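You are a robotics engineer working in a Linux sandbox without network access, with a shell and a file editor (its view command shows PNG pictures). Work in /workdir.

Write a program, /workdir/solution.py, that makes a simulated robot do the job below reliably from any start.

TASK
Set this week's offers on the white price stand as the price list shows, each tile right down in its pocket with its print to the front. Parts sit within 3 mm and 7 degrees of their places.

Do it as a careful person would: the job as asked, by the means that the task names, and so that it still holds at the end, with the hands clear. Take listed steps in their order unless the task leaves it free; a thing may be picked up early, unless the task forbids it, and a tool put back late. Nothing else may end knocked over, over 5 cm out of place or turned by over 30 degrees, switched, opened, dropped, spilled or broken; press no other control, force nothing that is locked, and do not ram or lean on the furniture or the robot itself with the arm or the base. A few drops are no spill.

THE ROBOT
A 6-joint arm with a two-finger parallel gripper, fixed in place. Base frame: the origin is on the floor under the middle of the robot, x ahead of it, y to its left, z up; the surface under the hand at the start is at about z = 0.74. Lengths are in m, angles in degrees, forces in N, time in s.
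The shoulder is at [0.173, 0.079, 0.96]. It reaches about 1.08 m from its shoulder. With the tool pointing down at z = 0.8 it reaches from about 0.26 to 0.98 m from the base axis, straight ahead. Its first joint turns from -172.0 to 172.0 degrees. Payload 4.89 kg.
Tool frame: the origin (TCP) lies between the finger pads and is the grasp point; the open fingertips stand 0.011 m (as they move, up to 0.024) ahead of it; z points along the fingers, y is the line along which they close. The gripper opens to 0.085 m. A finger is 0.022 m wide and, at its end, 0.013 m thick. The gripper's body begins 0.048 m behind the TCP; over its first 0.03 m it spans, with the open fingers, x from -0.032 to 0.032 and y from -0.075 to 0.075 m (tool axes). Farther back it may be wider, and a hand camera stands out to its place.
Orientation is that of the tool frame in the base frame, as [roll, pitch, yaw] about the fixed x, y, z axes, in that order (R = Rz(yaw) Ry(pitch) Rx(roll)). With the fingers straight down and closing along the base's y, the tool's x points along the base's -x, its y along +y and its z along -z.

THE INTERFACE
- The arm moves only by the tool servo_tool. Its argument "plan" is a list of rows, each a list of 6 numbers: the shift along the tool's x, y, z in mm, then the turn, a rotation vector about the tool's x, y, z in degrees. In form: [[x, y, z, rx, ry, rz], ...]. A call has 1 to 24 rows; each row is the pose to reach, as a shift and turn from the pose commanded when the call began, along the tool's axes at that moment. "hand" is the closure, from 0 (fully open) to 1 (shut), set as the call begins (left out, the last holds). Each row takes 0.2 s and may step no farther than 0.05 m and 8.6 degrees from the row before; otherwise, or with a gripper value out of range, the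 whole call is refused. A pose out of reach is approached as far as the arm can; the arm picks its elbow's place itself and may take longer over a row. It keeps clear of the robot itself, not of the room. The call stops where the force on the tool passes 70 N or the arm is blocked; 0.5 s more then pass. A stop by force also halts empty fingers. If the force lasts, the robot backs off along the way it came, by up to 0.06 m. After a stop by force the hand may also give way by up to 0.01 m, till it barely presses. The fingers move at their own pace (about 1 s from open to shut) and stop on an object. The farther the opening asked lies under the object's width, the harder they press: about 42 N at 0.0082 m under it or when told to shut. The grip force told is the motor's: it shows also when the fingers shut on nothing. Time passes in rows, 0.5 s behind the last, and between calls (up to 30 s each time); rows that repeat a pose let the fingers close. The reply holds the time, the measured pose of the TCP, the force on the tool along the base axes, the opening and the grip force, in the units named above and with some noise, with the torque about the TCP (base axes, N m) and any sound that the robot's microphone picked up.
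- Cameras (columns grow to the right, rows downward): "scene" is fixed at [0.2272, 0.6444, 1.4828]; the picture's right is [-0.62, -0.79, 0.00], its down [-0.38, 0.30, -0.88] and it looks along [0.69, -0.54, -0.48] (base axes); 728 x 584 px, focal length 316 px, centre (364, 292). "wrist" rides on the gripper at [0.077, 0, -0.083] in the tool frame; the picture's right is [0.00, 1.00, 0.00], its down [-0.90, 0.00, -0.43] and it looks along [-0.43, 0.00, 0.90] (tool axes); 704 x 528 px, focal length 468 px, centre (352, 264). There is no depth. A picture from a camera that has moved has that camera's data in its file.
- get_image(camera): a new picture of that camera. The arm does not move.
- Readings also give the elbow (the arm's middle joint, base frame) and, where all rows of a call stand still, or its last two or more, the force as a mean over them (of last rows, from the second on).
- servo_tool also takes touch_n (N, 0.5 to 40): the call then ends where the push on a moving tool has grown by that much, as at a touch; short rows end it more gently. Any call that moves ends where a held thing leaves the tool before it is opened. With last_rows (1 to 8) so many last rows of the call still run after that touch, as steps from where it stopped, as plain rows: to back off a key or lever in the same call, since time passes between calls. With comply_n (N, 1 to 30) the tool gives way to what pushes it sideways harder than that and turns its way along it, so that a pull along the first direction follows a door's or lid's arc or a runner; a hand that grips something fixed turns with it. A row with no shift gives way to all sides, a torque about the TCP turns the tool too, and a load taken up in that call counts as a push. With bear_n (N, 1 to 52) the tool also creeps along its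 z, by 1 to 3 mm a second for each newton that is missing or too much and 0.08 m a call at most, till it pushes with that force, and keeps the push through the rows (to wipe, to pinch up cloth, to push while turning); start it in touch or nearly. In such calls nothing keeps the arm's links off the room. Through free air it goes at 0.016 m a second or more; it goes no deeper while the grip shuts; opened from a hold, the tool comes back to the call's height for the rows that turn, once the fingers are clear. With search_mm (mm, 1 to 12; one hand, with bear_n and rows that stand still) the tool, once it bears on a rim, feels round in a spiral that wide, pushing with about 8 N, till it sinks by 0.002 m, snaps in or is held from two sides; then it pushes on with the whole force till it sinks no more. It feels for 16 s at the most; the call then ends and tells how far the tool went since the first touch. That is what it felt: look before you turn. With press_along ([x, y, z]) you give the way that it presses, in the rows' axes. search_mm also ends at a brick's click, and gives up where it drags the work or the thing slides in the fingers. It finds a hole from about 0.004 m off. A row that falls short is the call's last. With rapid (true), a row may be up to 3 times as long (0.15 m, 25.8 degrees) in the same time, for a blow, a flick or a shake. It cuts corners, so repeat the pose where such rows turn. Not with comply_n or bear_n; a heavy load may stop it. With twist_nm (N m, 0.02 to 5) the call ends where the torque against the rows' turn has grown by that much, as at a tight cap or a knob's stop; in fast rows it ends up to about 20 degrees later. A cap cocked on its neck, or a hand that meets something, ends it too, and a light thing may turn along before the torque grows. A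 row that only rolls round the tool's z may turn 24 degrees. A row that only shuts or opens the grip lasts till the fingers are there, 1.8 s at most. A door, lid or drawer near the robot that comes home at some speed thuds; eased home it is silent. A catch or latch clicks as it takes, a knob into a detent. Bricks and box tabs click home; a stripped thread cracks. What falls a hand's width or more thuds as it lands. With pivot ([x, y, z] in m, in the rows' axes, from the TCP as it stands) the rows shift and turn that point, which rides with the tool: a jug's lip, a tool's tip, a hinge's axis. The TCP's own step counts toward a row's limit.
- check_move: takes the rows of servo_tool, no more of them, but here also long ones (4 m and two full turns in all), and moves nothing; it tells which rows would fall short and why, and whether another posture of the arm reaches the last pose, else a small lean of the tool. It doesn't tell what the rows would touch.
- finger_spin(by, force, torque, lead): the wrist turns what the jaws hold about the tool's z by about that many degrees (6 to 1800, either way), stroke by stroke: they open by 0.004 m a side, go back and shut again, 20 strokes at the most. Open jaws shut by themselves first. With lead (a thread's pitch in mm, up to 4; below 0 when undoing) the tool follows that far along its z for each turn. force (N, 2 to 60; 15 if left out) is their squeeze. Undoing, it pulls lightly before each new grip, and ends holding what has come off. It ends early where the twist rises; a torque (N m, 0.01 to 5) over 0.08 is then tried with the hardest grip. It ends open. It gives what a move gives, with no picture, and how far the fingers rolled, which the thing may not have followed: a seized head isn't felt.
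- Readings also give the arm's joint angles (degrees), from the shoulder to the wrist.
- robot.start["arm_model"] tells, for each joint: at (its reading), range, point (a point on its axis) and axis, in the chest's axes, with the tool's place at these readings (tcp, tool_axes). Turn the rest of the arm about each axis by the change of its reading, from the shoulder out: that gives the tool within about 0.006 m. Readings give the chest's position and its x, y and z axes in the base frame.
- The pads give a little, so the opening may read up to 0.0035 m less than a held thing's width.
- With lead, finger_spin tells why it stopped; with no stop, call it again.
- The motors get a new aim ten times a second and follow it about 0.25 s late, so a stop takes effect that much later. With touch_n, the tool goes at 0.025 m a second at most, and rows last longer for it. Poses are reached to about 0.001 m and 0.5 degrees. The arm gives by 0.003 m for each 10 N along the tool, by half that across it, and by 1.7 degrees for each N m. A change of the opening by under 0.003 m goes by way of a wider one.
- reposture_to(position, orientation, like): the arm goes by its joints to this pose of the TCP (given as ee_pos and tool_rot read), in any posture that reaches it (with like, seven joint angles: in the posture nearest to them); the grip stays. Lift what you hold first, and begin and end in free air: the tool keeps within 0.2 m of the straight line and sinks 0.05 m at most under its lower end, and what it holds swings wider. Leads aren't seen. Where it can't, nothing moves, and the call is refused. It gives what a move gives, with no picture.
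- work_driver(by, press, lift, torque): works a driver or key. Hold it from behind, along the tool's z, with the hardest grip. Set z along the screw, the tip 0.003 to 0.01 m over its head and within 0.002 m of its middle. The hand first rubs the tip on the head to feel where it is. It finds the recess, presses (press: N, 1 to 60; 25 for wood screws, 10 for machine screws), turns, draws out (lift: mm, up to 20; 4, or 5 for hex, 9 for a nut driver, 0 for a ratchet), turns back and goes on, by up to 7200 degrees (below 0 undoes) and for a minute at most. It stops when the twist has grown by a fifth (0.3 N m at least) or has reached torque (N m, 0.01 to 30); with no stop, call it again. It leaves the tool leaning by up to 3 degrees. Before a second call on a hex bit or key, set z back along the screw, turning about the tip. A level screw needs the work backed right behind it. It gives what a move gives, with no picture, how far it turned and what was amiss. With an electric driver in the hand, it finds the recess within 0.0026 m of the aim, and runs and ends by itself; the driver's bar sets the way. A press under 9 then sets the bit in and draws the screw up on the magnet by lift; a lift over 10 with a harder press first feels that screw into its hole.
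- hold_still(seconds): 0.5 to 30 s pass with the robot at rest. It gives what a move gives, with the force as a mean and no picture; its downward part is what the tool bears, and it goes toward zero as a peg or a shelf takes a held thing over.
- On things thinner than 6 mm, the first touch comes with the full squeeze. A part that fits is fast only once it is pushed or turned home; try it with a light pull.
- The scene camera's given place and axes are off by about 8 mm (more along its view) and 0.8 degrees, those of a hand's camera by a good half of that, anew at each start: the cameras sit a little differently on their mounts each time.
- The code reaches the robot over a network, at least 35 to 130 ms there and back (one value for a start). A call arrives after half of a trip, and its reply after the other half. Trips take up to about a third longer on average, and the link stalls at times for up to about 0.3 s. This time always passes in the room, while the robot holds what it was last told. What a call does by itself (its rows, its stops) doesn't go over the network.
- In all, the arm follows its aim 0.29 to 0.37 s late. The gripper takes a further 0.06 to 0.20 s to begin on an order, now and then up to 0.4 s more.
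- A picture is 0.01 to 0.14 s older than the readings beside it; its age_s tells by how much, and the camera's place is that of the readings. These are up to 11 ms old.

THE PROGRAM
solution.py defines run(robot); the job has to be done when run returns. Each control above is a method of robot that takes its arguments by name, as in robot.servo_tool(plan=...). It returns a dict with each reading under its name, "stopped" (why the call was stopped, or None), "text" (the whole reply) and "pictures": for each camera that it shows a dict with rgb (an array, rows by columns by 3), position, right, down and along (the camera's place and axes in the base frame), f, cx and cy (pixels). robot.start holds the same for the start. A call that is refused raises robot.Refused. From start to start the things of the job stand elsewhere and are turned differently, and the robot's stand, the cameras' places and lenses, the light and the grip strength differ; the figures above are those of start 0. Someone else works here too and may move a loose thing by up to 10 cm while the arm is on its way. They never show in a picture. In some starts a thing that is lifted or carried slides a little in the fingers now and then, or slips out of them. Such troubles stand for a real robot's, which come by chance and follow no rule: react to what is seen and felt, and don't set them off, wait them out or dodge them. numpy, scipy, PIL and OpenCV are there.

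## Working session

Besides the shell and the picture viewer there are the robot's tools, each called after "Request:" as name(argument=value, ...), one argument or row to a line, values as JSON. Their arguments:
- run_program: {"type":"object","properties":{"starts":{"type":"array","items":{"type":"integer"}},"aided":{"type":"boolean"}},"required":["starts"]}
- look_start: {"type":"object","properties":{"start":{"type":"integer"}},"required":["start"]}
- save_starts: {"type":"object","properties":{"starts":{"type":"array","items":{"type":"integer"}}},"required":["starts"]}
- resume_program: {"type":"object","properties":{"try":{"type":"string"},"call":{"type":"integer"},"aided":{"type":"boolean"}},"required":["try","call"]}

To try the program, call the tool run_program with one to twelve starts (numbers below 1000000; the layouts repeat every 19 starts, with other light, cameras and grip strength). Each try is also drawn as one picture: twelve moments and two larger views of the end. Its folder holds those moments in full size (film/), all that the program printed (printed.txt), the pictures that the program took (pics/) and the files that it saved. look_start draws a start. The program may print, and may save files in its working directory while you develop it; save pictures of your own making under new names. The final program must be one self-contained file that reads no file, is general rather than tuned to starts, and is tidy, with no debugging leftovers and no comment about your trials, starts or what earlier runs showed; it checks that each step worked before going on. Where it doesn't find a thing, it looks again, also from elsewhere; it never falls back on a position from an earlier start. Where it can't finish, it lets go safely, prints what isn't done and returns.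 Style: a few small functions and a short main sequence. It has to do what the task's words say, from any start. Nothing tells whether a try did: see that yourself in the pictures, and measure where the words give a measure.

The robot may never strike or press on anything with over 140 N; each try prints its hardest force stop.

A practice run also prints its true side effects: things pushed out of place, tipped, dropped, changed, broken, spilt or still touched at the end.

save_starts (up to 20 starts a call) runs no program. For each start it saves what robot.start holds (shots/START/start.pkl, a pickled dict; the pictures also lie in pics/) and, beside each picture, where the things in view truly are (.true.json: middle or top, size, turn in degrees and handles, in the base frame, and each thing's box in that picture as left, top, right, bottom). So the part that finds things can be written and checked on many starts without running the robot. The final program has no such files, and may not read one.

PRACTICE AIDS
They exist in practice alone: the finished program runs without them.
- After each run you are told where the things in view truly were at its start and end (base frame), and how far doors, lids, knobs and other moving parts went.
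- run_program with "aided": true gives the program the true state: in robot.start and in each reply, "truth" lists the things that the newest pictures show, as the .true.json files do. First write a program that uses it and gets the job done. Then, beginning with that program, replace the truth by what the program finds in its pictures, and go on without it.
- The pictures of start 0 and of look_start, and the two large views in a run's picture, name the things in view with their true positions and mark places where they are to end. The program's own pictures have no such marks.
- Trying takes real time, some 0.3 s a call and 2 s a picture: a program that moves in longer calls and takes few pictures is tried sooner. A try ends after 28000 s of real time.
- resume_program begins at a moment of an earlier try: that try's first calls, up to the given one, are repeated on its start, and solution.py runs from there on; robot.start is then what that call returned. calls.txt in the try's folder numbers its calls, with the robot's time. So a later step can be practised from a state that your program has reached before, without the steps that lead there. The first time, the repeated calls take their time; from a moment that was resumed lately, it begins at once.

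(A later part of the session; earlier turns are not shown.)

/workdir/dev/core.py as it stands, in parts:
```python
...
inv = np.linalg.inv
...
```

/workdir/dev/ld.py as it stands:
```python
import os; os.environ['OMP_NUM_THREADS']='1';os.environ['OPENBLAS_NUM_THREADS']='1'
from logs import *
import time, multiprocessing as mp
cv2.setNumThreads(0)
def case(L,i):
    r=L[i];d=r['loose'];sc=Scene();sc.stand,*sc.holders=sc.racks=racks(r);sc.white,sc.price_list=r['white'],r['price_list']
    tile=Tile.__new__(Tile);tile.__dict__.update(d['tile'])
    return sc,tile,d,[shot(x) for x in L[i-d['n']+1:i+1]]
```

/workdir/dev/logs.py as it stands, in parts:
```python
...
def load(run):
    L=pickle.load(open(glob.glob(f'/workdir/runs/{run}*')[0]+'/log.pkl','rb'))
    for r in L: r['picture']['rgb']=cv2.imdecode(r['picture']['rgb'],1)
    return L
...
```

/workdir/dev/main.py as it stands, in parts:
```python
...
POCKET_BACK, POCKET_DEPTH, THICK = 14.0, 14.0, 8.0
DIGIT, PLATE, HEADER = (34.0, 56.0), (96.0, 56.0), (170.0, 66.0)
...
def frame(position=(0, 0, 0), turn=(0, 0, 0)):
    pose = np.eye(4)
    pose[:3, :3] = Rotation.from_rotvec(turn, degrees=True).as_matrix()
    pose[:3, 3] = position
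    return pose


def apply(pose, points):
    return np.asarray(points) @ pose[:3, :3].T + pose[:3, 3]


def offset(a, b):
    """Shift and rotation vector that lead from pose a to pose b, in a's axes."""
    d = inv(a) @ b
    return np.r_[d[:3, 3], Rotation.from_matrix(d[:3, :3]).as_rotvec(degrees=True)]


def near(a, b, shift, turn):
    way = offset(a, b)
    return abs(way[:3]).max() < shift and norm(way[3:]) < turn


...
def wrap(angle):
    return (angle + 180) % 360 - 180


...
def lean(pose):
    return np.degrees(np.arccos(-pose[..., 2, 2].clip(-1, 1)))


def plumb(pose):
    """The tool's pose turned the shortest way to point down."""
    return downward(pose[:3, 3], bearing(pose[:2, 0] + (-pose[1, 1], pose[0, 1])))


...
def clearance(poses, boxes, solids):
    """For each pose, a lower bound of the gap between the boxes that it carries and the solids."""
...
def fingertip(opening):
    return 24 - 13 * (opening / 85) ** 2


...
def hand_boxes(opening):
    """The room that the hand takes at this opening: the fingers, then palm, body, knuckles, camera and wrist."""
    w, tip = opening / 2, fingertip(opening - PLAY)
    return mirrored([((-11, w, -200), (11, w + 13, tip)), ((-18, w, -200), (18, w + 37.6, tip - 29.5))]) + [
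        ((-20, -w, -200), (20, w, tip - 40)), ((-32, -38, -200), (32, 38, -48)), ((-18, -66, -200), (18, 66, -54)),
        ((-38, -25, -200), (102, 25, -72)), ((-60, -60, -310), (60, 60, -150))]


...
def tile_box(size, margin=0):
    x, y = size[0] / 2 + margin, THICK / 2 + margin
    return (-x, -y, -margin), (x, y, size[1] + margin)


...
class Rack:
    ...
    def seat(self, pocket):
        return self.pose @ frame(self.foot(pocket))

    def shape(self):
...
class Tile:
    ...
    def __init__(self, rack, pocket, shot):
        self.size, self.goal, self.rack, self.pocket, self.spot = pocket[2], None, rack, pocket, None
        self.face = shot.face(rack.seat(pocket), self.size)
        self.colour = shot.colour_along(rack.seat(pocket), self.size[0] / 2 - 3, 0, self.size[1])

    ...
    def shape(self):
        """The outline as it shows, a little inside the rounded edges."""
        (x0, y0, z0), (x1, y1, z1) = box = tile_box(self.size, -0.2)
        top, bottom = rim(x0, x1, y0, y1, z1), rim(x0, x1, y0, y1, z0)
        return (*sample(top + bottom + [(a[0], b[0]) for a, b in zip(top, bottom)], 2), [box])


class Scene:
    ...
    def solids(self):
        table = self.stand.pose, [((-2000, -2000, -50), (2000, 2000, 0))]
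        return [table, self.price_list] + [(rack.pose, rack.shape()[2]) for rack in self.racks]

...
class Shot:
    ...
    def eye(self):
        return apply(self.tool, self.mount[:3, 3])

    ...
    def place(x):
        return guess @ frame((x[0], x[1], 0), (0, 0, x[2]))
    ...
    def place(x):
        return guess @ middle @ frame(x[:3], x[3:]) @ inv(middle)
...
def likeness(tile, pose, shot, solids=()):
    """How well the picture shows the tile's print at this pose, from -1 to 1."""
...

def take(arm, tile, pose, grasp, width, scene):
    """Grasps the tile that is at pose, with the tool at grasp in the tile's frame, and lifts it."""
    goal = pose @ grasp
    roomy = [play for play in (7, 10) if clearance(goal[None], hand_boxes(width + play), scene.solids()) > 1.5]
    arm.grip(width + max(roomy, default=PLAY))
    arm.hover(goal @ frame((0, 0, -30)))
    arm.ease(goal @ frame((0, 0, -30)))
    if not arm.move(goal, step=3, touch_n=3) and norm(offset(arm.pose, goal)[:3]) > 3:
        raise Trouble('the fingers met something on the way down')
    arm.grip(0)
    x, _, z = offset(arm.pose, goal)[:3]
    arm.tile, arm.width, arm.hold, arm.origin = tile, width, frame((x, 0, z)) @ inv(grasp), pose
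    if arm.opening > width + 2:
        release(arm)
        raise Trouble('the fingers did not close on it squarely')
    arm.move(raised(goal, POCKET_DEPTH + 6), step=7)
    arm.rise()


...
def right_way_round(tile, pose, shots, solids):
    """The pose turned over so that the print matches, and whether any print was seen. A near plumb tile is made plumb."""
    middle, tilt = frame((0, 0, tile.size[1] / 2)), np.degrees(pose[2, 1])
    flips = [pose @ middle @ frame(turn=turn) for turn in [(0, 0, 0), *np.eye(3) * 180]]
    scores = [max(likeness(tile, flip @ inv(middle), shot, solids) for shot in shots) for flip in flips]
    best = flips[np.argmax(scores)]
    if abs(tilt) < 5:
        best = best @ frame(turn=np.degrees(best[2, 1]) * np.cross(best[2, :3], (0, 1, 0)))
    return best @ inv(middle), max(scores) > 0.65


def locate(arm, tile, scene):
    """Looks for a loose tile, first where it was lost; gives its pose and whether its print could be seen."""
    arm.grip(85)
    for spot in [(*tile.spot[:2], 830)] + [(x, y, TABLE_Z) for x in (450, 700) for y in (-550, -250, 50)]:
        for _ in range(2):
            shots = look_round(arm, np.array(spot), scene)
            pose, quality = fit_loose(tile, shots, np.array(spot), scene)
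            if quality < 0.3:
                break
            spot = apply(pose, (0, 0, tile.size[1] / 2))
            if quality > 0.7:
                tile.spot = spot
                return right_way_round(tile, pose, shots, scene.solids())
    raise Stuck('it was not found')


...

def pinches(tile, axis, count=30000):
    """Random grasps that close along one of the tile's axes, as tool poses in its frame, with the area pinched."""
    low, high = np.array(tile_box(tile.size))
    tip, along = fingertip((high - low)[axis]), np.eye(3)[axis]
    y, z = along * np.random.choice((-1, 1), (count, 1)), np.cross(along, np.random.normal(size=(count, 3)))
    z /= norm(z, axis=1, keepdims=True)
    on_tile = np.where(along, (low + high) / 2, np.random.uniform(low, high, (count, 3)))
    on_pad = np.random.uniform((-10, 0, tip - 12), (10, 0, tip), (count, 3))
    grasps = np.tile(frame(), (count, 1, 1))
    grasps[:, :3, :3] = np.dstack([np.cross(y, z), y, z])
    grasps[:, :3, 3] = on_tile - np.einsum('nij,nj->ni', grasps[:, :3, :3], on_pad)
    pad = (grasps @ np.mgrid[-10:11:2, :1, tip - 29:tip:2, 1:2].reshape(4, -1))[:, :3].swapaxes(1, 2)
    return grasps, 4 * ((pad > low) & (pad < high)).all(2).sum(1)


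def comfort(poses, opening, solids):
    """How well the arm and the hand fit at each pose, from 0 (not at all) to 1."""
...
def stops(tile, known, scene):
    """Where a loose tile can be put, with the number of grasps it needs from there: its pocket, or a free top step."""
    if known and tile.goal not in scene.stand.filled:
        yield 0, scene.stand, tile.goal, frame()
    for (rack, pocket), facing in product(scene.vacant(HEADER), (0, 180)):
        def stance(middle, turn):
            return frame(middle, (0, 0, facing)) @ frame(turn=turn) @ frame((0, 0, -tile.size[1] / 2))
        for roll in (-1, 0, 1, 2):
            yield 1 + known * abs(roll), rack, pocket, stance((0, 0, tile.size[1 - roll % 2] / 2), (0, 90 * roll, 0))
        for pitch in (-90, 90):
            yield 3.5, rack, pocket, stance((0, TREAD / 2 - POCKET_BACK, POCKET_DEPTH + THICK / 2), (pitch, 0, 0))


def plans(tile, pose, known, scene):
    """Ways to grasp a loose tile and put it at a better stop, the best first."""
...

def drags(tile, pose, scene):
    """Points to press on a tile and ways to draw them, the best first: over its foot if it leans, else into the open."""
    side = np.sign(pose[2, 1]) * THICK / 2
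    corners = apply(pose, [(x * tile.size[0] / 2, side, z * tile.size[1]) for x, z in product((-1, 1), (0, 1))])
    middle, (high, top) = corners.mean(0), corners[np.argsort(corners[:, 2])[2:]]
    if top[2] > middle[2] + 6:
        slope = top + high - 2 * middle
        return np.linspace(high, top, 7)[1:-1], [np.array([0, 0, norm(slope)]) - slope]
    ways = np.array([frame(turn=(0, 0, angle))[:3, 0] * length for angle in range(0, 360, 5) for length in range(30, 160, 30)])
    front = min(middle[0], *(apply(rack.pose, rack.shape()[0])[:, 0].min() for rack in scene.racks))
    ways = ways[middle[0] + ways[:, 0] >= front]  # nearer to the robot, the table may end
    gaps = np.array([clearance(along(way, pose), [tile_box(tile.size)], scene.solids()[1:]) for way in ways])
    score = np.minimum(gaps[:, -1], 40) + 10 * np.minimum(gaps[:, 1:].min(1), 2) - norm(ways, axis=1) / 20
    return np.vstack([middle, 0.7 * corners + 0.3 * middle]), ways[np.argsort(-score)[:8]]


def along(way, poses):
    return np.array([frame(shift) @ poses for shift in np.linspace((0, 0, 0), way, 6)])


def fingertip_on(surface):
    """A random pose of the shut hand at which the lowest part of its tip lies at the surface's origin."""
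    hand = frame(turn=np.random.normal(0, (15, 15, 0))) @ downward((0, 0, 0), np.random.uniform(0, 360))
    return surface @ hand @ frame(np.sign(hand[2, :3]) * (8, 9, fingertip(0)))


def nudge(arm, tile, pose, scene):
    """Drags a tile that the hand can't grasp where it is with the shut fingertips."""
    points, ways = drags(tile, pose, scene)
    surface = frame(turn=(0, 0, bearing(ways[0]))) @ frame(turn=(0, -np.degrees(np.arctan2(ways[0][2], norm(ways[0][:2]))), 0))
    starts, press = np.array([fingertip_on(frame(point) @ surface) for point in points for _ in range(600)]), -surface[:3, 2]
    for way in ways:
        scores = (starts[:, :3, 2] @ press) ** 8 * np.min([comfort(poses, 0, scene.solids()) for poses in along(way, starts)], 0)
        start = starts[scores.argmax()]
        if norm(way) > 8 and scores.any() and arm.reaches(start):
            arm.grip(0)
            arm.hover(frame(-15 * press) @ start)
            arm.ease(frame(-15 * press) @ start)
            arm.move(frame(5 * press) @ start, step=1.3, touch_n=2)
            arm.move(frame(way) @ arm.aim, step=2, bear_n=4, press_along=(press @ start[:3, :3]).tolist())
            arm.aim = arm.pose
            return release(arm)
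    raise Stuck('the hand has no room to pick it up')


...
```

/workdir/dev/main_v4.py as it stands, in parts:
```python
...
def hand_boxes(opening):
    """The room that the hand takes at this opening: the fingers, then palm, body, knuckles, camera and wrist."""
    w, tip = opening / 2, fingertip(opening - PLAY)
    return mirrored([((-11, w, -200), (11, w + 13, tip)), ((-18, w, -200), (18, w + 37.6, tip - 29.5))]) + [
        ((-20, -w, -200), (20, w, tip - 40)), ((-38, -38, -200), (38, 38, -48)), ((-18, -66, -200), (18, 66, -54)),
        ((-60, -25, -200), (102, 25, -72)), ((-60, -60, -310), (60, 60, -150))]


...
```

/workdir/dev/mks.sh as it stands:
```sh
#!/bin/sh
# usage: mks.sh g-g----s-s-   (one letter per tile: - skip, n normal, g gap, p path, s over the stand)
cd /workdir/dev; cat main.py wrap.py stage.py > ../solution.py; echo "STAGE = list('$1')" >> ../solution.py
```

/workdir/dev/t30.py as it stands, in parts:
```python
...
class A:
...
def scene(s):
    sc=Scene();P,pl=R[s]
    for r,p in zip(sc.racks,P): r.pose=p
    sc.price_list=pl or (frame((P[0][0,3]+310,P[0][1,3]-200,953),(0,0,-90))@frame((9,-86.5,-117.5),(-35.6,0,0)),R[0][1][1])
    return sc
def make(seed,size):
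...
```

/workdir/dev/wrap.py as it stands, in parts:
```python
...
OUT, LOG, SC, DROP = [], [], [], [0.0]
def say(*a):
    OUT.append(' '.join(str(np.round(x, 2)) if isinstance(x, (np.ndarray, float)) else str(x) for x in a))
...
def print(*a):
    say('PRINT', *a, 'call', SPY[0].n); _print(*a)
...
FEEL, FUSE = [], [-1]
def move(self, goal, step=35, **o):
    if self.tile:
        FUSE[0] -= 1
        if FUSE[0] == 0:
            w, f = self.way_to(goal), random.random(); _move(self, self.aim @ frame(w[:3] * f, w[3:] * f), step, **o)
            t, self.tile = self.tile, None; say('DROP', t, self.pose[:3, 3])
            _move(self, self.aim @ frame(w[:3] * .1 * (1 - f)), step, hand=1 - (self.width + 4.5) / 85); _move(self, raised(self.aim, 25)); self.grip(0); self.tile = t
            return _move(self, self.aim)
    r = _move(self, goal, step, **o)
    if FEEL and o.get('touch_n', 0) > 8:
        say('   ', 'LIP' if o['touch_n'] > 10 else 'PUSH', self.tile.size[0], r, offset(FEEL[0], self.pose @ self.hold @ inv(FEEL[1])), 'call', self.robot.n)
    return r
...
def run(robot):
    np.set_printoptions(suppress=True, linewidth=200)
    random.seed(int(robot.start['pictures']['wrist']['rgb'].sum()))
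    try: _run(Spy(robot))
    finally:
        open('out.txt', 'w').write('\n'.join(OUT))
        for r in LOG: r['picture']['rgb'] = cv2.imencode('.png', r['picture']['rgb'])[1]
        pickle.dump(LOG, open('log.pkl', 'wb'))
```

View /workdir/pics/a.png

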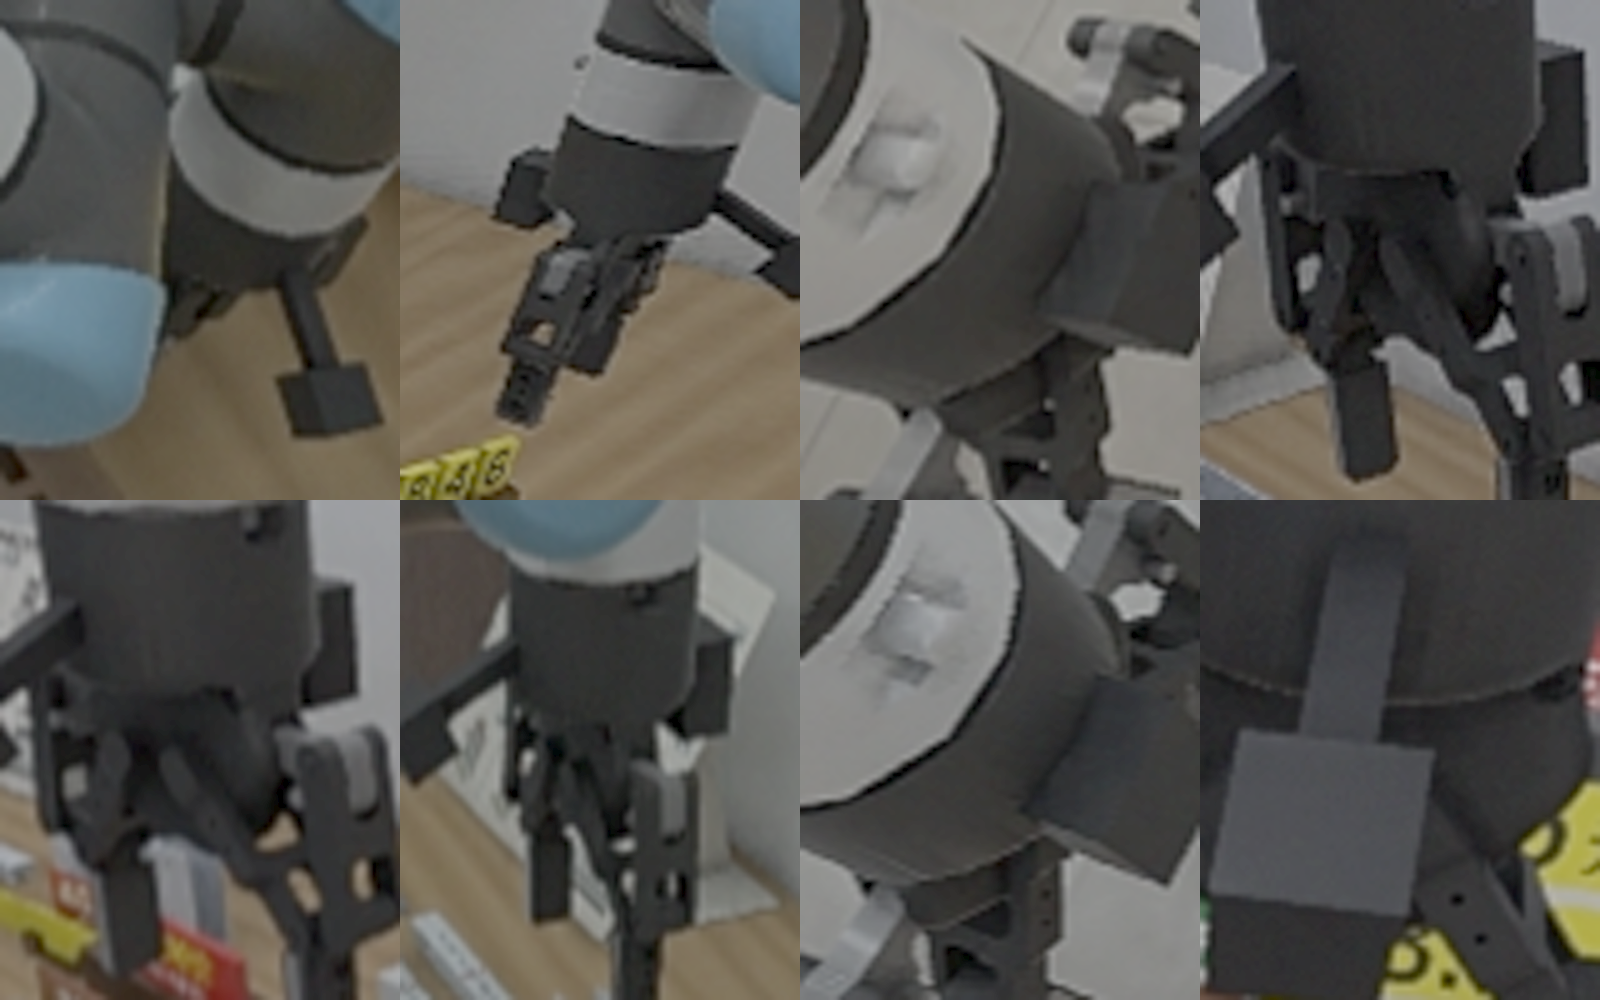

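```bash
cd /workdir/dev; python3 - <<'E'
s=open('main.py').read()
def rep(a,b):
    global s
    assert s.count(a)==1,a
    s=s.replace(a,b)
rep("((-38, -25, -200), (102, 25, -72))","((-60, -25, -200), (102, 25, -72))")
rep("""        self.size, self.goal, self.rack, self.pocket, self.spot = pocket[2], None, rack, pocket, None
""","""        self.size, self.rack, self.pocket = pocket[2], rack, pocket
        self.goal = self.spot = self.laid = None
""")
rep('''    """The pose turned over so that the print matches, and whether any print was seen. A near plumb tile is made plumb."""
    middle, tilt = frame((0, 0, tile.size[1] / 2)), np.degrees(pose[2, 1])
    flips = [pose @ middle @ frame(turn=turn) for turn in [(0, 0, 0), *np.eye(3) * 180]]
    scores = [max(likeness(tile, flip @ inv(middle), shot, solids) for shot in shots) for flip in flips]
    best = flips[np.argmax(scores)]
    if abs(tilt) < 5:
        best = best @ frame(turn=np.degrees(best[2, 1]) * np.cross(best[2, :3], (0, 1, 0)))
    return best @ inv(middle), max(scores) > 0.65
''','''    """The pose turned over to match the print or the way the tile was laid, and whether either does."""
    middle = frame((0, 0, tile.size[1] / 2))
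    if abs(tilt := np.degrees(pose[2, 1])) < 5:
        pose = pose @ middle @ frame(turn=tilt * np.cross(pose[2, :3], (0, 1, 0))) @ inv(middle)
    flips = [pose @ middle @ frame(turn=turn) @ inv(middle) for turn in [(0, 0, 0), *np.eye(3) * 180]]
    scores = [max(0.7 * (tile.laid is not None and near(tile.laid, flip, 8, 10)),
                  *(likeness(tile, flip, shot, solids) for shot in shots)) for flip in flips]
    return flips[np.argmax(scores)], max(scores) > 0.65
''')
rep('''gives its pose and whether its print could be seen."""''','''gives its pose and whether the side of its print is known."""''')
rep('''            take(arm, tile, pose, grasp, width, scene)
            return place(arm, rack, pocket, stance)
''','''            take(arm, tile, pose, grasp, width, scene)
            tile.laid = rack.seat(pocket) @ stance if known else None
            return place(arm, rack, pocket, stance)
''')
rep("yield 1 + known * abs(roll), rack,","yield 1 + (abs(roll) if known else roll % 2), rack,")
i=s.index("def drags(");j=s.index("def along(")
s=s[:i]+'''def drags(tile, pose, scene):
    """Points to press on a tile and ways to draw them, the best first: over its foot if it leans, else into the open."""
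    tilt = np.degrees(np.arcsin(abs(pose[2, 1]).clip(0, 1)))
    side = np.sign(pose[2, 1]) * THICK / 2 * (tilt > 10)
    corners = apply(pose, [(x * tile.size[0] / 2, side, z * tile.size[1]) for x, z in product((-1, 1), (0, 1))])
    middle, (high, top) = corners.mean(0), corners[np.argsort(corners[:, 2])[2:]]
    points = np.vstack([middle, 0.7 * corners + 0.3 * middle]) if tilt > 75 else np.linspace(high, top, 7)[1:-1]
    if 10 < tilt <= 75:
        slope = top + high - 2 * middle
        return points, [np.array([0, 0, norm(slope)]) - slope]
    ways = np.array([frame(turn=(0, 0, angle))[:3, 0] * length for angle in range(0, 360, 5) for length in range(30, 160, 30)])
    front = min(middle[0], *(apply(rack.pose, rack.shape()[0])[:, 0].min() - 30 for rack in scene.racks))
    ways = ways[middle[0] + ways[:, 0] >= front]  # nearer to the robot, the table may end
    gaps = np.array([clearance(along(way, pose), [tile_box(tile.size)], scene.solids()[1:]) for way in ways])
    score = np.minimum(gaps[:, -1], 40) + 10 * np.minimum(gaps[:, 1:].min(1), 2) - norm(ways, axis=1) / 20
    return points, ways[np.argsort(-score)[:8]]


'''+s[j:]
open('main.py','w').write(s)
E
cat > t31.py <<'E'
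from t30 import *
def go(a):
    run,i=a;L=load(run);sc,tile,d,shots=case(L,i);tile.laid=None
    pose,known=right_way_round(tile,d['pose'],shots,sc.solids());out=f'{run} {i} {pose[2,1]:.3f} {d["pose"][2,1]:.3f} {known}'
    for _ in range(6):
        F=plans(tile,pose,known,sc)
        if not F:
            arm=A()
            try: nudge(arm,tile,pose,sc)
            except Stuck: out+=' STUCK';break
            way=arm.way;out+=f' | drag {apply(inv(sc.stand.pose),sc.stand.pose[:3,3]+way).round()} l{arm.lean:.0f}'
            if abs(way[2])>1: break
            pose=frame(way)@pose;continue
        g,w,rack,pocket,st=F[0]
        done=pocket==tile.goal and np.allclose(st,frame())
        out+=f" | w{w:.0f} {lean(pose@g):.0f}>{lean(rack.seat(pocket)@st@g):.0f} {'goal' if done else 'flat' if abs(st[2,1])>.5 else 'up%.0f'%st[2,2]}"
        if done: break
        pose,known=rack.seat(pocket)@st,known or st[2,1]<.5
    return out
if __name__=='__main__': print('\n'.join(mp.Pool(2).map(go,[(a.split(':')[0],int(a.split(':')[1])) for a in sys.argv[1:]],1)))
E
python3 t31.py 025_start2:17 025_start8:35 025_start7:25 025_start0:33 022_start13:69; time timeout 500 python3 t30.py d 'range(54)' | grep -v '^OK'
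```

```text
025_start2 17 0.000 0.001 True | drag [ 29. -85.   0.] l4 | w8 46>44 up1 | w8 0>0 goal
025_start8 35 -0.000 0.024 False | w8 45>46 up1 | w8 1>1 goal
025_start7 25 -1.000 -1.000 True | drag [42. 43.  0.] l24 | w56 0>2 flat | w34 40>50 goal
025_start0 33 -1.000 -1.000 True | drag [ 10. -28.   0.] l0 | w56 0>0 flat | w56 40>50 up0 | w8 51>39 goal
022_start13 69 0.178 -0.178 True | w8 11>3 goal
BAD 1 L1 34 [181.  37.] dn STUCK
BAD 29 L11 34 [164. 115.] dn STUCK
Counter({(True, 3): 18, (True, 4): 14, (True, 2): 12, (True, 1): 6, (False, 1): 2, (True, 5): 2})
real	5m31.499s
user	8m40.776s
sys	1m57.868s
```

```bash
cd /workdir/dev; cat > t32.py <<'E'
from t30 import *
for seed in (1,29):
    s,sc,tile,pose=make(seed,DIGIT)
    pts,ways=drags(tile,pose,sc)
    print(offset(sc.stand.pose,pose),offset(sc.stand.pose,sc.holders[0].pose),[apply(inv(sc.stand.pose),sc.stand.pose[:3,3]+w)[:2].round().tolist() for w in ways])
    starts=np.array([fingertip_on(frame(p)) for p in pts for _ in range(3000)])
    c=comfort(starts,0,sc.solids());print((c>0).sum(),c.max(),np.sort(lean(starts[c>0]))[:10])
E
python3 t32.py
```

```text
[202.86  53.59   4.05  83.06 -41.01 -41.01] [338.1   18.74   0.     0.     0.    -1.65] [[14.0, 58.0], [43.0, -144.0], [56.0, -139.0], [5.0, -150.0], [68.0, -134.0], [9.0, 59.0], [31.0, -147.0], [14.0, -119.0]]
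13 0.5962753781523457 [18.75 22.22 23.74 23.81 24.81 27.06 27.49 27.77 29.89 33.59]
[136.82 120.25   4.05  73.82  61.69  61.69] [317.96  98.86   0.     0.     0.   -18.08] [[51.0, -109.0], [60.0, -104.0], [51.0, -141.0], [63.0, -136.0], [75.0, -130.0], [96.0, -115.0], [86.0, -123.0], [69.0, -98.0]]
20 0.6652088925152118 [ 1.99  6.57  6.61  6.73  6.93  7.12  8.9   8.92  9.83 10.28]
```

```bash
cd /workdir/dev; python3 - <<'E'
s=open('main.py').read()
def rep(a,b):
    global s
    assert s.count(a)==1,a
    s=s.replace(a,b)
rep('''def pinches(''','''def touching(turns, on_hand, points):
    """Poses of the tool, with these axes, at which points of the hand lie on other points."""
    poses = np.tile(frame(), (len(turns), 1, 1))
    poses[:, :3, :3], poses[:, :3, 3] = turns, points - np.einsum('nij,nj->ni', turns, on_hand)
    return poses


def pinches(''')
rep('''    grasps = np.tile(frame(), (count, 1, 1))
    grasps[:, :3, :3] = np.dstack([np.cross(y, z), y, z])
    grasps[:, :3, 3] = on_tile - np.einsum('nij,nj->ni', grasps[:, :3, :3], on_pad)
''','''    grasps = touching(np.dstack([np.cross(y, z), y, z]), on_pad, on_tile)
''')
rep('''    tip, along = fingertip((high - low)[axis]), np.eye(3)[axis]
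    y, z = along * np.random.choice((-1, 1), (count, 1)), np.cross(along, np.random.normal(size=(count, 3)))''','''    tip, line = fingertip((high - low)[axis]), np.eye(3)[axis]
    y, z = line * np.random.choice((-1, 1), (count, 1)), np.cross(line, np.random.normal(size=(count, 3)))''')
rep("np.where(along, (low","np.where(line, (low")
rep("ways[np.argsort(-score)[:8]]","ways[np.argsort(-score)[:25]]")
i=s.index("def fingertip_on(");j=s.index("        start = starts[scores.argmax()]")
s=s[:i]+'''def presses(points, press, solids):
    """Roomy poses of the shut hand at which its tip presses on one of the points, the squarest first."""
    turns = Rotation.random(200000).as_matrix()
    turns = turns[turns[:, :, 2] @ press > 0.75]
    poses = touching(turns, np.sign(press @ turns) * (8, 9, fingertip(0)), points[np.arange(len(turns)) % len(points)])
    return poses[np.argsort(-(turns[:, :, 2] @ press) ** 8 * comfort(poses, 0, solids))[:2000]]


def nudge(arm, tile, pose, scene):
    """Drags a tile that the hand can't grasp where it is with the shut fingertips."""
    points, ways = drags(tile, pose, scene)
    press = np.cross(ways[0], np.cross(ways[0], (0, 0, 1)))
    press /= norm(press)
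    starts = presses(points, press, scene.solids())
    for way in ways:
        scores = (starts[:, :3, 2] @ press) ** 8 * np.min([comfort(poses, 0, scene.solids()) for poses in along(way, starts)], 0)
'''+s[j:]
rep("if norm(way) > 8 and scores.any()","if scores.any()")
open('main.py','w').write(s)
E
python3 t30.py d '[1,29,0,51]'; python3 t30.py p 'range(18)';  python3 t30.py h 'range(8)'
```

```text
OK  1 L1 34 [181.  37.] dn | drag [  43. -144.] l24 | w34 45>45 up1 | w8 1>1 goal
OK  29 L11 34 [164. 115.] dn | drag [  51. -109.] l16 | w34 50>40 up1 | w8 1>1 goal
OK  0 L0 34 [177. -12.] dn | drag [  27. -148.] l9 | w34 46>44 up-1 | w8 39>51 up0 | w8 49>41 goal
OK  51 L16 34 [168. -48.] up | drag [39. 81.] l19 | w34 5>5 flat | w34 47>43 goal
Counter({(True, 3): 3, (True, 4): 1})
OK  0 L0 96 [-203.  107.] up | w56 2>2 flat | w56 41>49 up0 | w8 46>44 up1 | w8 0>0 goal
OK  1 L1 96 [-244.  -53.] dn | w56 1>1 flat | w56 39>51 up0 | w8 52>38 goal
OK  2 L2 96 [-202.   43.] dn | drag [-36.  82.] l8 | w56 5>5 flat | w56 40>50 up0 | w8 44>46 up1 | w8 1>1 goal
OK  3 L3 96 [-184.   65.] dn | drag [-18. 119.] l15 | w56 8>8 flat | w56 41>49 up0 | w8 47>43 up1 | w8 0>0 goal
OK  4 L4 96 [  89. -255.] up | drag [42. 43.] l1 | w56 0>0 flat | w56 40>50 up0 | w8 54>36 goal
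OK  5 L5 96 [-194. -175.] up | w56 1>1 flat | w56 41>49 up0 | w8 53>37 goal
OK  6 L6 96 [-117. -155.] dn | w56 1>1 flat | w56 39>51 up0 | w8 52>38 goal
OK  7 L7 96 [-212.   26.] up | drag [-46.  38.] l3 | w56 1>1 flat | w56 40>50 up0 | w8 54>36 goal
OK  8 L8 96 [-324. -149.] up | drag [60. -2.] l1 | w56 2>2 flat | w56 41>49 up0 | w8 47>43 up1 | w8 2>2 goal
OK  9 L9 96 [-109. -147.] dn | drag [-17. -25.] l1 | w56 1>1 flat | w56 40>50 up0 | w8 52>38 goal
OK  10 L10 96 [-313. -146.] dn | w56 1>1 flat | w56 40>50 up0 | w8 48>42 up1 | w8 1>1 goal
OK  11 L11 96 [-202. -105.] up | w56 0>0 flat | w56 39>51 up0 | w8 46>44 up1 | w8 0>0 goal
OK  12 L12 96 [-181.  -51.] up | drag [-38. -46.] l1 | w56 1>1 flat | w56 40>50 up0 | w8 48>42 goal
OK  13 L13 96 [  24. -141.] up | drag [ 78. -46.] l0 | w56 0>0 flat | w56 40>50 up0 | w8 54>36 goal
OK  14 L15 96 [-192.  -63.] up | drag [-24. -55.] l0 | w56 0>0 flat | w56 40>50 up0 | w8 50>40 goal
OK  15 L16 96 [-198.   39.] dn | drag [-20. 118.] l27 | w56 0>0 flat | w56 41>49 up0 | w8 48>42 up1 | w8 0>0 goal
OK  16 L17 96 [-197. -116.] up | drag [ -6. -60.] l0 | w56 1>1 flat | w56 39>51 up0 | w8 55>35 goal
OK  17 L18 96 [-183.  -59.] up | w56 0>0 flat | w56 40>50 up0 | w8 49>41 goal
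Counter({(True, 4): 10, (True, 3): 4, (True, 5): 4})
OK  0 L0 170 [-243.   90.] up | w66 2>2 flat | w66 45>45 up0 | w8 47>43 goal
OK  1 L1 170 [-93. 143.] dn | drag [-44. 111.] l12 | w66 2>2 flat | w66 44>46 up0 | w8 49>41 goal
OK  2 L2 170 [-242.   70.] up | drag [-29.  53.] l1 | w66 0>0 flat | w66 44>46 up0 | w8 50>40 goal
OK  3 L3 170 [-188.   24.] up | w66 40>50 up0 | w8 47>43 goal
OK  4 L4 170 [-157. -232.] dn | w66 4>4 flat | w66 44>46 up0 | w8 55>35 goal
BAD 5 L5 170 [-14. 143.] up | drag [30. -1.] l9 | drag [30.  2.] l12 | drag [30. -1.] l11 | drag [30.  2.] l8 | drag [-30.  -2.] l5 | drag [30.  2.] l2 | drag [-30.  -2.] l4 | drag [30.  2.] l5 | drag [-30.  -2.] l6
OK  6 L6 170 [-311.   -9.] up | drag [-5. 60.] l10 | w66 1>1 flat | w66 45>45 up0 | w8 47>43 goal
OK  7 L7 170 [-261.   40.] up | drag [-46.  38.] l1 | w66 1>1 flat | w66 45>45 up0 | w8 48>42 goal
Counter({(True, 4): 4, (True, 3): 2, (True, 2): 1, (False, 9): 1})
```

```bash
cd /workdir; sed -i "s/for r in LOG: r\['picture'\]\['rgb'\] = cv2.imencode('.png', r\['picture'\]\['rgb'\])\[1\]/for r in LOG: r['picture']['rgb'] = cv2.imencode('.jpg', r['picture']['rgb'], [cv2.IMWRITE_JPEG_QUALITY, 98, cv2.IMWRITE_JPEG_SAMPLING_FACTOR, cv2.IMWRITE_JPEG_SAMPLING_FACTOR_444])[1]/" dev/wrap.py; python3 - <<'E'
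s=open('/workdir/dev/wrap.py').read()
a="    if FEEL and o.get('touch_n', 0) > 8:"
assert s.count(a)==1
s=s.replace(a,"    if not r and o.get('touch_n', 99) <= 5: say('    touch', o['touch_n'], 'short by', offset(self.pose, goal)[:3], 'at', offset(SC[0].stand.pose, self.pose), 'call', self.robot.n)\n"+a)
open('/workdir/dev/wrap.py','w').write(s)
import cv2;print(cv2.IMWRITE_JPEG_SAMPLING_FACTOR_444)
E
sh dev/mks.sh 'g-s-p--ps-p'
```

```text
1118481
```

Request:
run_program(
  starts=[2,4,6,13,16,17],
  aided=true,
)

```text
start 2: the program ran to its end; ended at 2186 s after 873 calls; force stops 1, the hardest at 70 N; side effects: none; picture: runs/028_start2/film.png
truly, at the start (base frame, m): price stand middle [0.72, -0.179, 0.816], turned -94.0 degrees; six cans nameplate middle [0.725, 0.182, 0.822], turned -126.0 degrees; number one tile middle [0.676, -0.441, 0.822], turned -72.0 degrees; number two tile middle [0.671, -0.585, 0.78], turned -72.0 degrees; number nine tile middle [0.662, -0.399, 0.822], turned -72.0 degrees; mint water nameplate middle [0.685, 0.211, 0.78], turned -126.0 degrees; number three tile middle [0.628, -0.457, 0.78], turned -72.0 degrees; number eight tile middle [0.69, -0.484, 0.822], turned -72.0 degrees; green tea nameplate middle [0.661, 0.093, 0.822], turned -126.0 degrees; number four tile middle [0.704, -0.527, 0.822], turned -72.0 degrees; number five tile middle [0.657, -0.543, 0.78], turned -72.0 degrees; offer header middle [0.734, 0.108, 0.869], turned -126.0 degrees
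truly, at the end (base frame, m): price stand middle [0.719, -0.179, 0.816], turned -94.0 degrees; six cans nameplate middle [0.638, -0.087, 0.78], turned -94.0 degrees; number one tile middle [0.702, -0.341, 0.744], turned -96.0 degrees; number two tile middle [0.671, -0.585, 0.78], turned -72.0 degrees; number nine tile middle [0.662, -0.399, 0.822], turned -72.0 degrees; number three tile middle [0.628, -0.457, 0.78], turned -72.0 degrees; number eight tile middle [0.69, -0.484, 0.822], turned -72.0 degrees; green tea nameplate middle [0.738, -0.093, 0.864], turned -94.0 degrees; number four tile middle [0.704, -0.527, 0.822], turned -72.0 degrees; number five tile middle [0.657, -0.543, 0.78], turned -72.0 degrees; offer header middle [0.782, -0.182, 0.911], turned -94.0 degrees; number seven tile middle [0.614, -0.415, 0.78], turned -72.0 degrees; jasmine tea nameplate middle [0.62, 0.122, 0.78], turned -126.0 degrees; name holder middle [0.702, 0.131, 0.795], turned -126.0 degrees; number zero tile middle [0.643, -0.5, 0.78], turned -72.0 degrees; digit holder middle [0.677, -0.489, 0.774], turned -72.0 degrees
Trouble with the digit for step 1, -8 mm from the middle: the hand has no room to pick it up.
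Trouble with the header for step 4, +0 mm from the middle: something was in the way.
Trouble with the header for step 4, +0 mm from the middle: it is not in the fingers.

start 4: the program ran to its end; ended at 1619 s after 685 calls; force stops 0; side effects: none; picture: runs/028_start4/film.png
truly, at the start (base frame, m): price stand middle [0.488, -0.306, 0.816], turned 170.0 degrees; six cans nameplate middle [0.564, 0.019, 0.822], turned -105.0 degrees; number one tile middle [0.532, -0.544, 0.822], turned -74.0 degrees; number two tile middle [0.522, -0.687, 0.78], turned -74.0 degrees; number nine tile middle [0.52, -0.501, 0.822], turned -74.0 degrees; mint water nameplate middle [0.516, 0.032, 0.78], turned -105.0 degrees; number three tile middle [0.484, -0.558, 0.78], turned -74.0 degrees; number eight tile middle [0.545, -0.587, 0.822], turned -74.0 degrees; green tea nameplate middle [0.536, -0.088, 0.822], turned -105.0 degrees; number four tile middle [0.558, -0.63, 0.822], turned -74.0 degrees; number five tile middle [0.51, -0.644, 0.78], turned -74.0 degrees; offer header middle [0.598, -0.048, 0.869], turned -105.0 degrees; number seven tile middle [0.472, -0.515, 0.78], turned -74.0 degrees; jasmine tea nameplate middle [0.487, -0.075, 0.78], turned -105.0 degrees; number zero tile middle [0.497, -0.601, 0.78], turned -74.0 degrees
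truly, at the end (base frame, m): price stand middle [0.488, -0.306, 0.816], turned 170.0 degrees; six cans nameplate middle [0.589, -0.236, 0.78], turned 170.0 degrees; number one tile middle [0.511, -0.222, 0.78], turned 170.0 degrees; number two tile middle [0.522, -0.687, 0.78], turned -74.0 degrees; number nine tile middle [0.415, -0.205, 0.78], turned 170.0 degrees; mint water nameplate middle [0.516, 0.032, 0.78], turned -105.0 degrees; number three tile middle [0.484, -0.558, 0.78], turned -74.0 degrees; number eight tile middle [0.406, -0.254, 0.822], turned 170.0 degrees; green tea nameplate middle [0.571, -0.334, 0.864], turned 170.0 degrees; number four tile middle [0.558, -0.63, 0.822], turned -74.0 degrees; number five tile middle [0.51, -0.644, 0.78], turned -74.0 degrees; offer header middle [0.478, -0.369, 0.911], turned 170.0 degrees; jasmine tea nameplate middle [0.487, -0.075, 0.78], turned -105.0 degrees; name holder middle [0.561, -0.037, 0.795], turned -105.0 degrees; price list middle [0.789, -0.455, 0.953], turned -91.0 degrees; number seven tile middle [0.472, -0.515, 0.78], turned -74.0 degrees

start 6: the program ran to its end; ended at 2122 s after 823 calls; force stops 0; side effects: none; picture: runs/028_start6/film.png
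truly, at the start (base frame, m): price stand middle [0.54, -0.176, 0.816], turned -95.0 degrees; six cans nameplate middle [0.434, 0.167, 0.822], turned -86.0 degrees; number one tile middle [0.59, -0.448, 0.822], turned -118.0 degrees; number two tile middle [0.483, -0.544, 0.78], turned -118.0 degrees; number nine tile middle [0.611, -0.408, 0.822], turned -118.0 degrees; mint water nameplate middle [0.384, 0.164, 0.78], turned -86.0 degrees; number three tile middle [0.545, -0.425, 0.78], turned -118.0 degrees; number eight tile middle [0.569, -0.488, 0.822], turned -118.0 degrees; green tea nameplate middle [0.441, 0.057, 0.822], turned -86.0 degrees; number four tile middle [0.548, -0.528, 0.822], turned -118.0 degrees; number five tile middle [0.504, -0.504, 0.78], turned -118.0 degrees; offer header middle [0.487, 0.115, 0.869], turned -86.0 degrees
truly, at the end (base frame, m): price stand middle [0.54, -0.176, 0.816], turned -95.0 degrees; six cans nameplate middle [0.46, -0.082, 0.78], turned -95.0 degrees; number one tile middle [0.455, -0.16, 0.78], turned -94.0 degrees; number two tile middle [0.483, -0.544, 0.78], turned -118.0 degrees; number nine tile middle [0.446, -0.257, 0.78], turned -95.0 degrees; mint water nameplate middle [0.384, 0.164, 0.78], turned -86.0 degrees; number three tile middle [0.545, -0.425, 0.78], turned -118.0 degrees; number eight tile middle [0.496, -0.262, 0.822], turned -94.0 degrees; green tea nameplate middle [0.468, -0.097, 0.794], turned -95.0 degrees; number four tile middle [0.548, -0.528, 0.822], turned -118.0 degrees; number five tile middle [0.504, -0.504, 0.78], turned -118.0 degrees; offer header middle [0.603, -0.181, 0.911], turned -95.0 degrees; jasmine tea nameplate middle [0.391, 0.054, 0.78], turned -86.0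 degrees; number seven tile middle [0.566, -0.385, 0.78], turned -118.0 degrees; name holder middle [0.448, 0.113, 0.795], turned -86.0 degrees; number zero tile middle [0.524, -0.465, 0.78], turned -118.0 degrees
Trouble with the digit for step 1, -8 mm from the middle: it is not in the fingers.
Trouble with the nameplate for step 3, -86 mm from the middle: it was not found.

start 13: the program ran to its end; ended at 2310 s after 975 calls; force stops 0; side effects: none; picture: runs/028_start13/film.png
truly, at the start (base frame, m): price stand middle [0.562, -0.224, 0.816], turned -155.0 degrees; six cans nameplate middle [0.512, 0.123, 0.822], turned -84.0 degrees; number one tile middle [0.504, -0.492, 0.822], turned -63.0 degrees; number two tile middle [0.521, -0.635, 0.78], turned -63.0 degrees; number nine tile middle [0.483, -0.452, 0.822], turned -63.0 degrees; mint water nameplate middle [0.462, 0.118, 0.78], turned -84.0 degrees; number three tile middle [0.459, -0.515, 0.78], turned -63.0 degrees; number eight tile middle [0.524, -0.533, 0.822], turned -63.0 degrees; green tea nameplate middle [0.523, 0.014, 0.822], turned -84.0 degrees; number four tile middle [0.545, -0.573, 0.822], turned -63.0 degrees; number five tile middle [0.5, -0.595, 0.78], turned -63.0 degrees; offer header middle [0.567, 0.073, 0.869], turned -84.0 degrees; jasmine tea nameplate middle [0.473, 0.009, 0.78], turned -84.0 degrees; number seven tile middle [0.439, -0.475, 0.78], turned -63.0 degrees; price list middle [0.847, -0.42, 0.953], turned -90.0 degrees; digit holder middle [0.512, -0.539, 0.774], turned -63.0 degrees
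truly, at the end (base frame, m): price stand middle [0.56, -0.222, 0.816], turned -154.0 degrees; six cans nameplate middle [0.6, -0.106, 0.78], turned -154.0 degrees; number one tile middle [0.53, -0.14, 0.78], turned -154.0 degrees; number two tile middle [0.521, -0.635, 0.78], turned -63.0 degrees; number nine tile middle [0.442, -0.183, 0.78], turned -154.0 degrees; mint water nameplate middle [0.462, 0.118, 0.78], turned -84.0 degrees; number three tile middle [0.459, -0.515, 0.78], turned -63.0 degrees; number eight tile middle [0.463, -0.229, 0.822], turned -154.0 degrees; green tea nameplate middle [0.644, -0.196, 0.864], turned -154.0 degrees; number four tile middle [0.545, -0.574, 0.822], turned -63.0 degrees; number five tile middle [0.5, -0.595, 0.78], turned -63.0 degrees; offer header middle [0.589, -0.279, 0.911], turned -154.0 degrees; jasmine tea nameplate middle [0.473, 0.009, 0.78], turned -84.0 degrees; name holder middle [0.529, 0.07, 0.795], turned -84.0 degrees
Trouble with the digit for step 1, +90 mm from the middle: the pocket was not felt.
Trouble with the header for step 4, +0 mm from the middle: something was in the way.

start 16: the program ran to its end; ended at 2144 s after 852 calls; force stops 0; side effects: none; picture: runs/028_start16/film.png
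truly, at the start (base frame, m): price stand middle [0.603, -0.276, 0.816], turned -85.0 degrees; six cans nameplate middle [0.51, 0.102, 0.822], turned -73.0 degrees; number one tile middle [0.578, -0.565, 0.822], turned -59.0 degrees; number two tile middle [0.604, -0.707, 0.78], turned -59.0 degrees; number nine tile middle [0.555, -0.527, 0.822], turned -59.0 degrees; mint water nameplate middle [0.462, 0.088, 0.78], turned -73.0 degrees; number three tile middle [0.535, -0.591, 0.78], turned -59.0 degrees; number eight tile middle [0.601, -0.604, 0.822], turned -59.0 degrees; green tea nameplate middle [0.542, -0.003, 0.822], turned -73.0 degrees; number four tile middle [0.624, -0.643, 0.822], turned -59.0 degrees; number five tile middle [0.581, -0.668, 0.78], turned -59.0 degrees; offer header middle [0.574, 0.064, 0.869], turned -73.0 degrees
truly, at the end (base frame, m): price stand middle [0.603, -0.276, 0.816], turned -85.0 degrees; six cans nameplate middle [0.509, -0.198, 0.78], turned -84.0 degrees; number one tile middle [0.516, -0.276, 0.78], turned -85.0 degrees; number two tile middle [0.604, -0.707, 0.78], turned -59.0 degrees; number nine tile middle [0.526, -0.374, 0.78], turned -85.0 degrees; mint water nameplate middle [0.462, 0.089, 0.78], turned -73.0 degrees; number three tile middle [0.534, -0.591, 0.78], turned -59.0 degrees; number eight tile middle [0.576, -0.369, 0.822], turned -85.0 degrees; green tea nameplate middle [0.609, -0.189, 0.864], turned -85.0 degrees; number four tile middle [0.623, -0.643, 0.822], turned -59.0 degrees; number five tile middle [0.58, -0.668, 0.78], turned -59.0 degrees; offer header middle [0.666, -0.27, 0.911], turned -85.0 degrees; number seven tile middle [0.511, -0.552, 0.78], turned -59.0 degrees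; jasmine tea nameplate middle [0.494, -0.017, 0.78], turned -73.0 degrees; number zero tile middle [0.557, -0.63, 0.78], turned -59.0 degrees; digit holder middle [0.588, -0.611, 0.774], turned -59.0 degrees
Trouble with the header for step 4, +0 mm from the middle: it is not in the fingers.

start 17: the program ran to its end; ended at 973 s after 421 calls; force stops 0; side effects: none; picture: runs/028_start17/film.png
truly, at the start (base frame, m): price stand middle [0.673, -0.268, 0.816], turned -89.0 degrees; six cans nameplate middle [0.577, 0.085, 0.822], turned -60.0 degrees; number one tile middle [0.697, -0.515, 0.822], turned -94.0 degrees; number two tile middle [0.637, -0.645, 0.78], turned -94.0 degrees; number nine tile middle [0.701, -0.47, 0.822], turned -94.0 degrees; mint water nameplate middle [0.534, 0.06, 0.78], turned -60.0 degrees; number three tile middle [0.648, -0.511, 0.78], turned -94.0 degrees; number eight tile middle [0.694, -0.559, 0.822], turned -94.0 degrees; green tea nameplate middle [0.633, -0.01, 0.822], turned -60.0 degrees; number four tile middle [0.691, -0.604, 0.822], turned -94.0 degrees; number five tile middle [0.641, -0.601, 0.78], turned -94.0 degrees; offer header middle [0.648, 0.063, 0.869], turned -60.0 degrees; number seven tile middle [0.651, -0.466, 0.78], turned -94.0 degrees; number zero tile middle [0.644, -0.556, 0.78], turned -94.0 degrees; jasmine tea nameplate middle [0.589, -0.035, 0.78], turned -60.0 degrees
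truly, at the end (base frame, m): price stand middle [0.673, -0.268, 0.816], turned -89.0 degrees; six cans nameplate middle [0.586, -0.182, 0.78], turned -89.0 degrees; number one tile middle [0.653, -0.986, 0.757], turned -80.0 degrees; number two tile middle [0.637, -0.645, 0.78], turned -94.0 degrees; number nine tile middle [0.701, -0.47, 0.822], turned -94.0 degrees; mint water nameplate middle [0.534, 0.06, 0.78], turned -60.0 degrees; number three tile middle [0.648, -0.511, 0.78], turned -94.0 degrees; number eight tile middle [0.694, -0.559, 0.822], turned -94.0 degrees; green tea nameplate middle [0.687, -0.181, 0.864], turned -89.0 degrees; number four tile middle [0.691, -0.604, 0.822], turned -94.0 degrees; number five tile middle [0.641, -0.601, 0.78], turned -94.0 degrees; offer header middle [0.737, -0.267, 0.911], turned -89.0 degrees; number seven tile middle [0.651, -0.466, 0.78], turned -94.0 degrees; jasmine tea nameplate middle [0.59, -0.035, 0.78], turned -60.0 degrees; number zero tile middle [0.644, -0.556, 0.78], turned -94.0 degrees; name holder middle [0.615, 0.043, 0.795], turned -60.0 degrees
Trouble with the digit for step 1, -8 mm from the middle: it was not found.
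```

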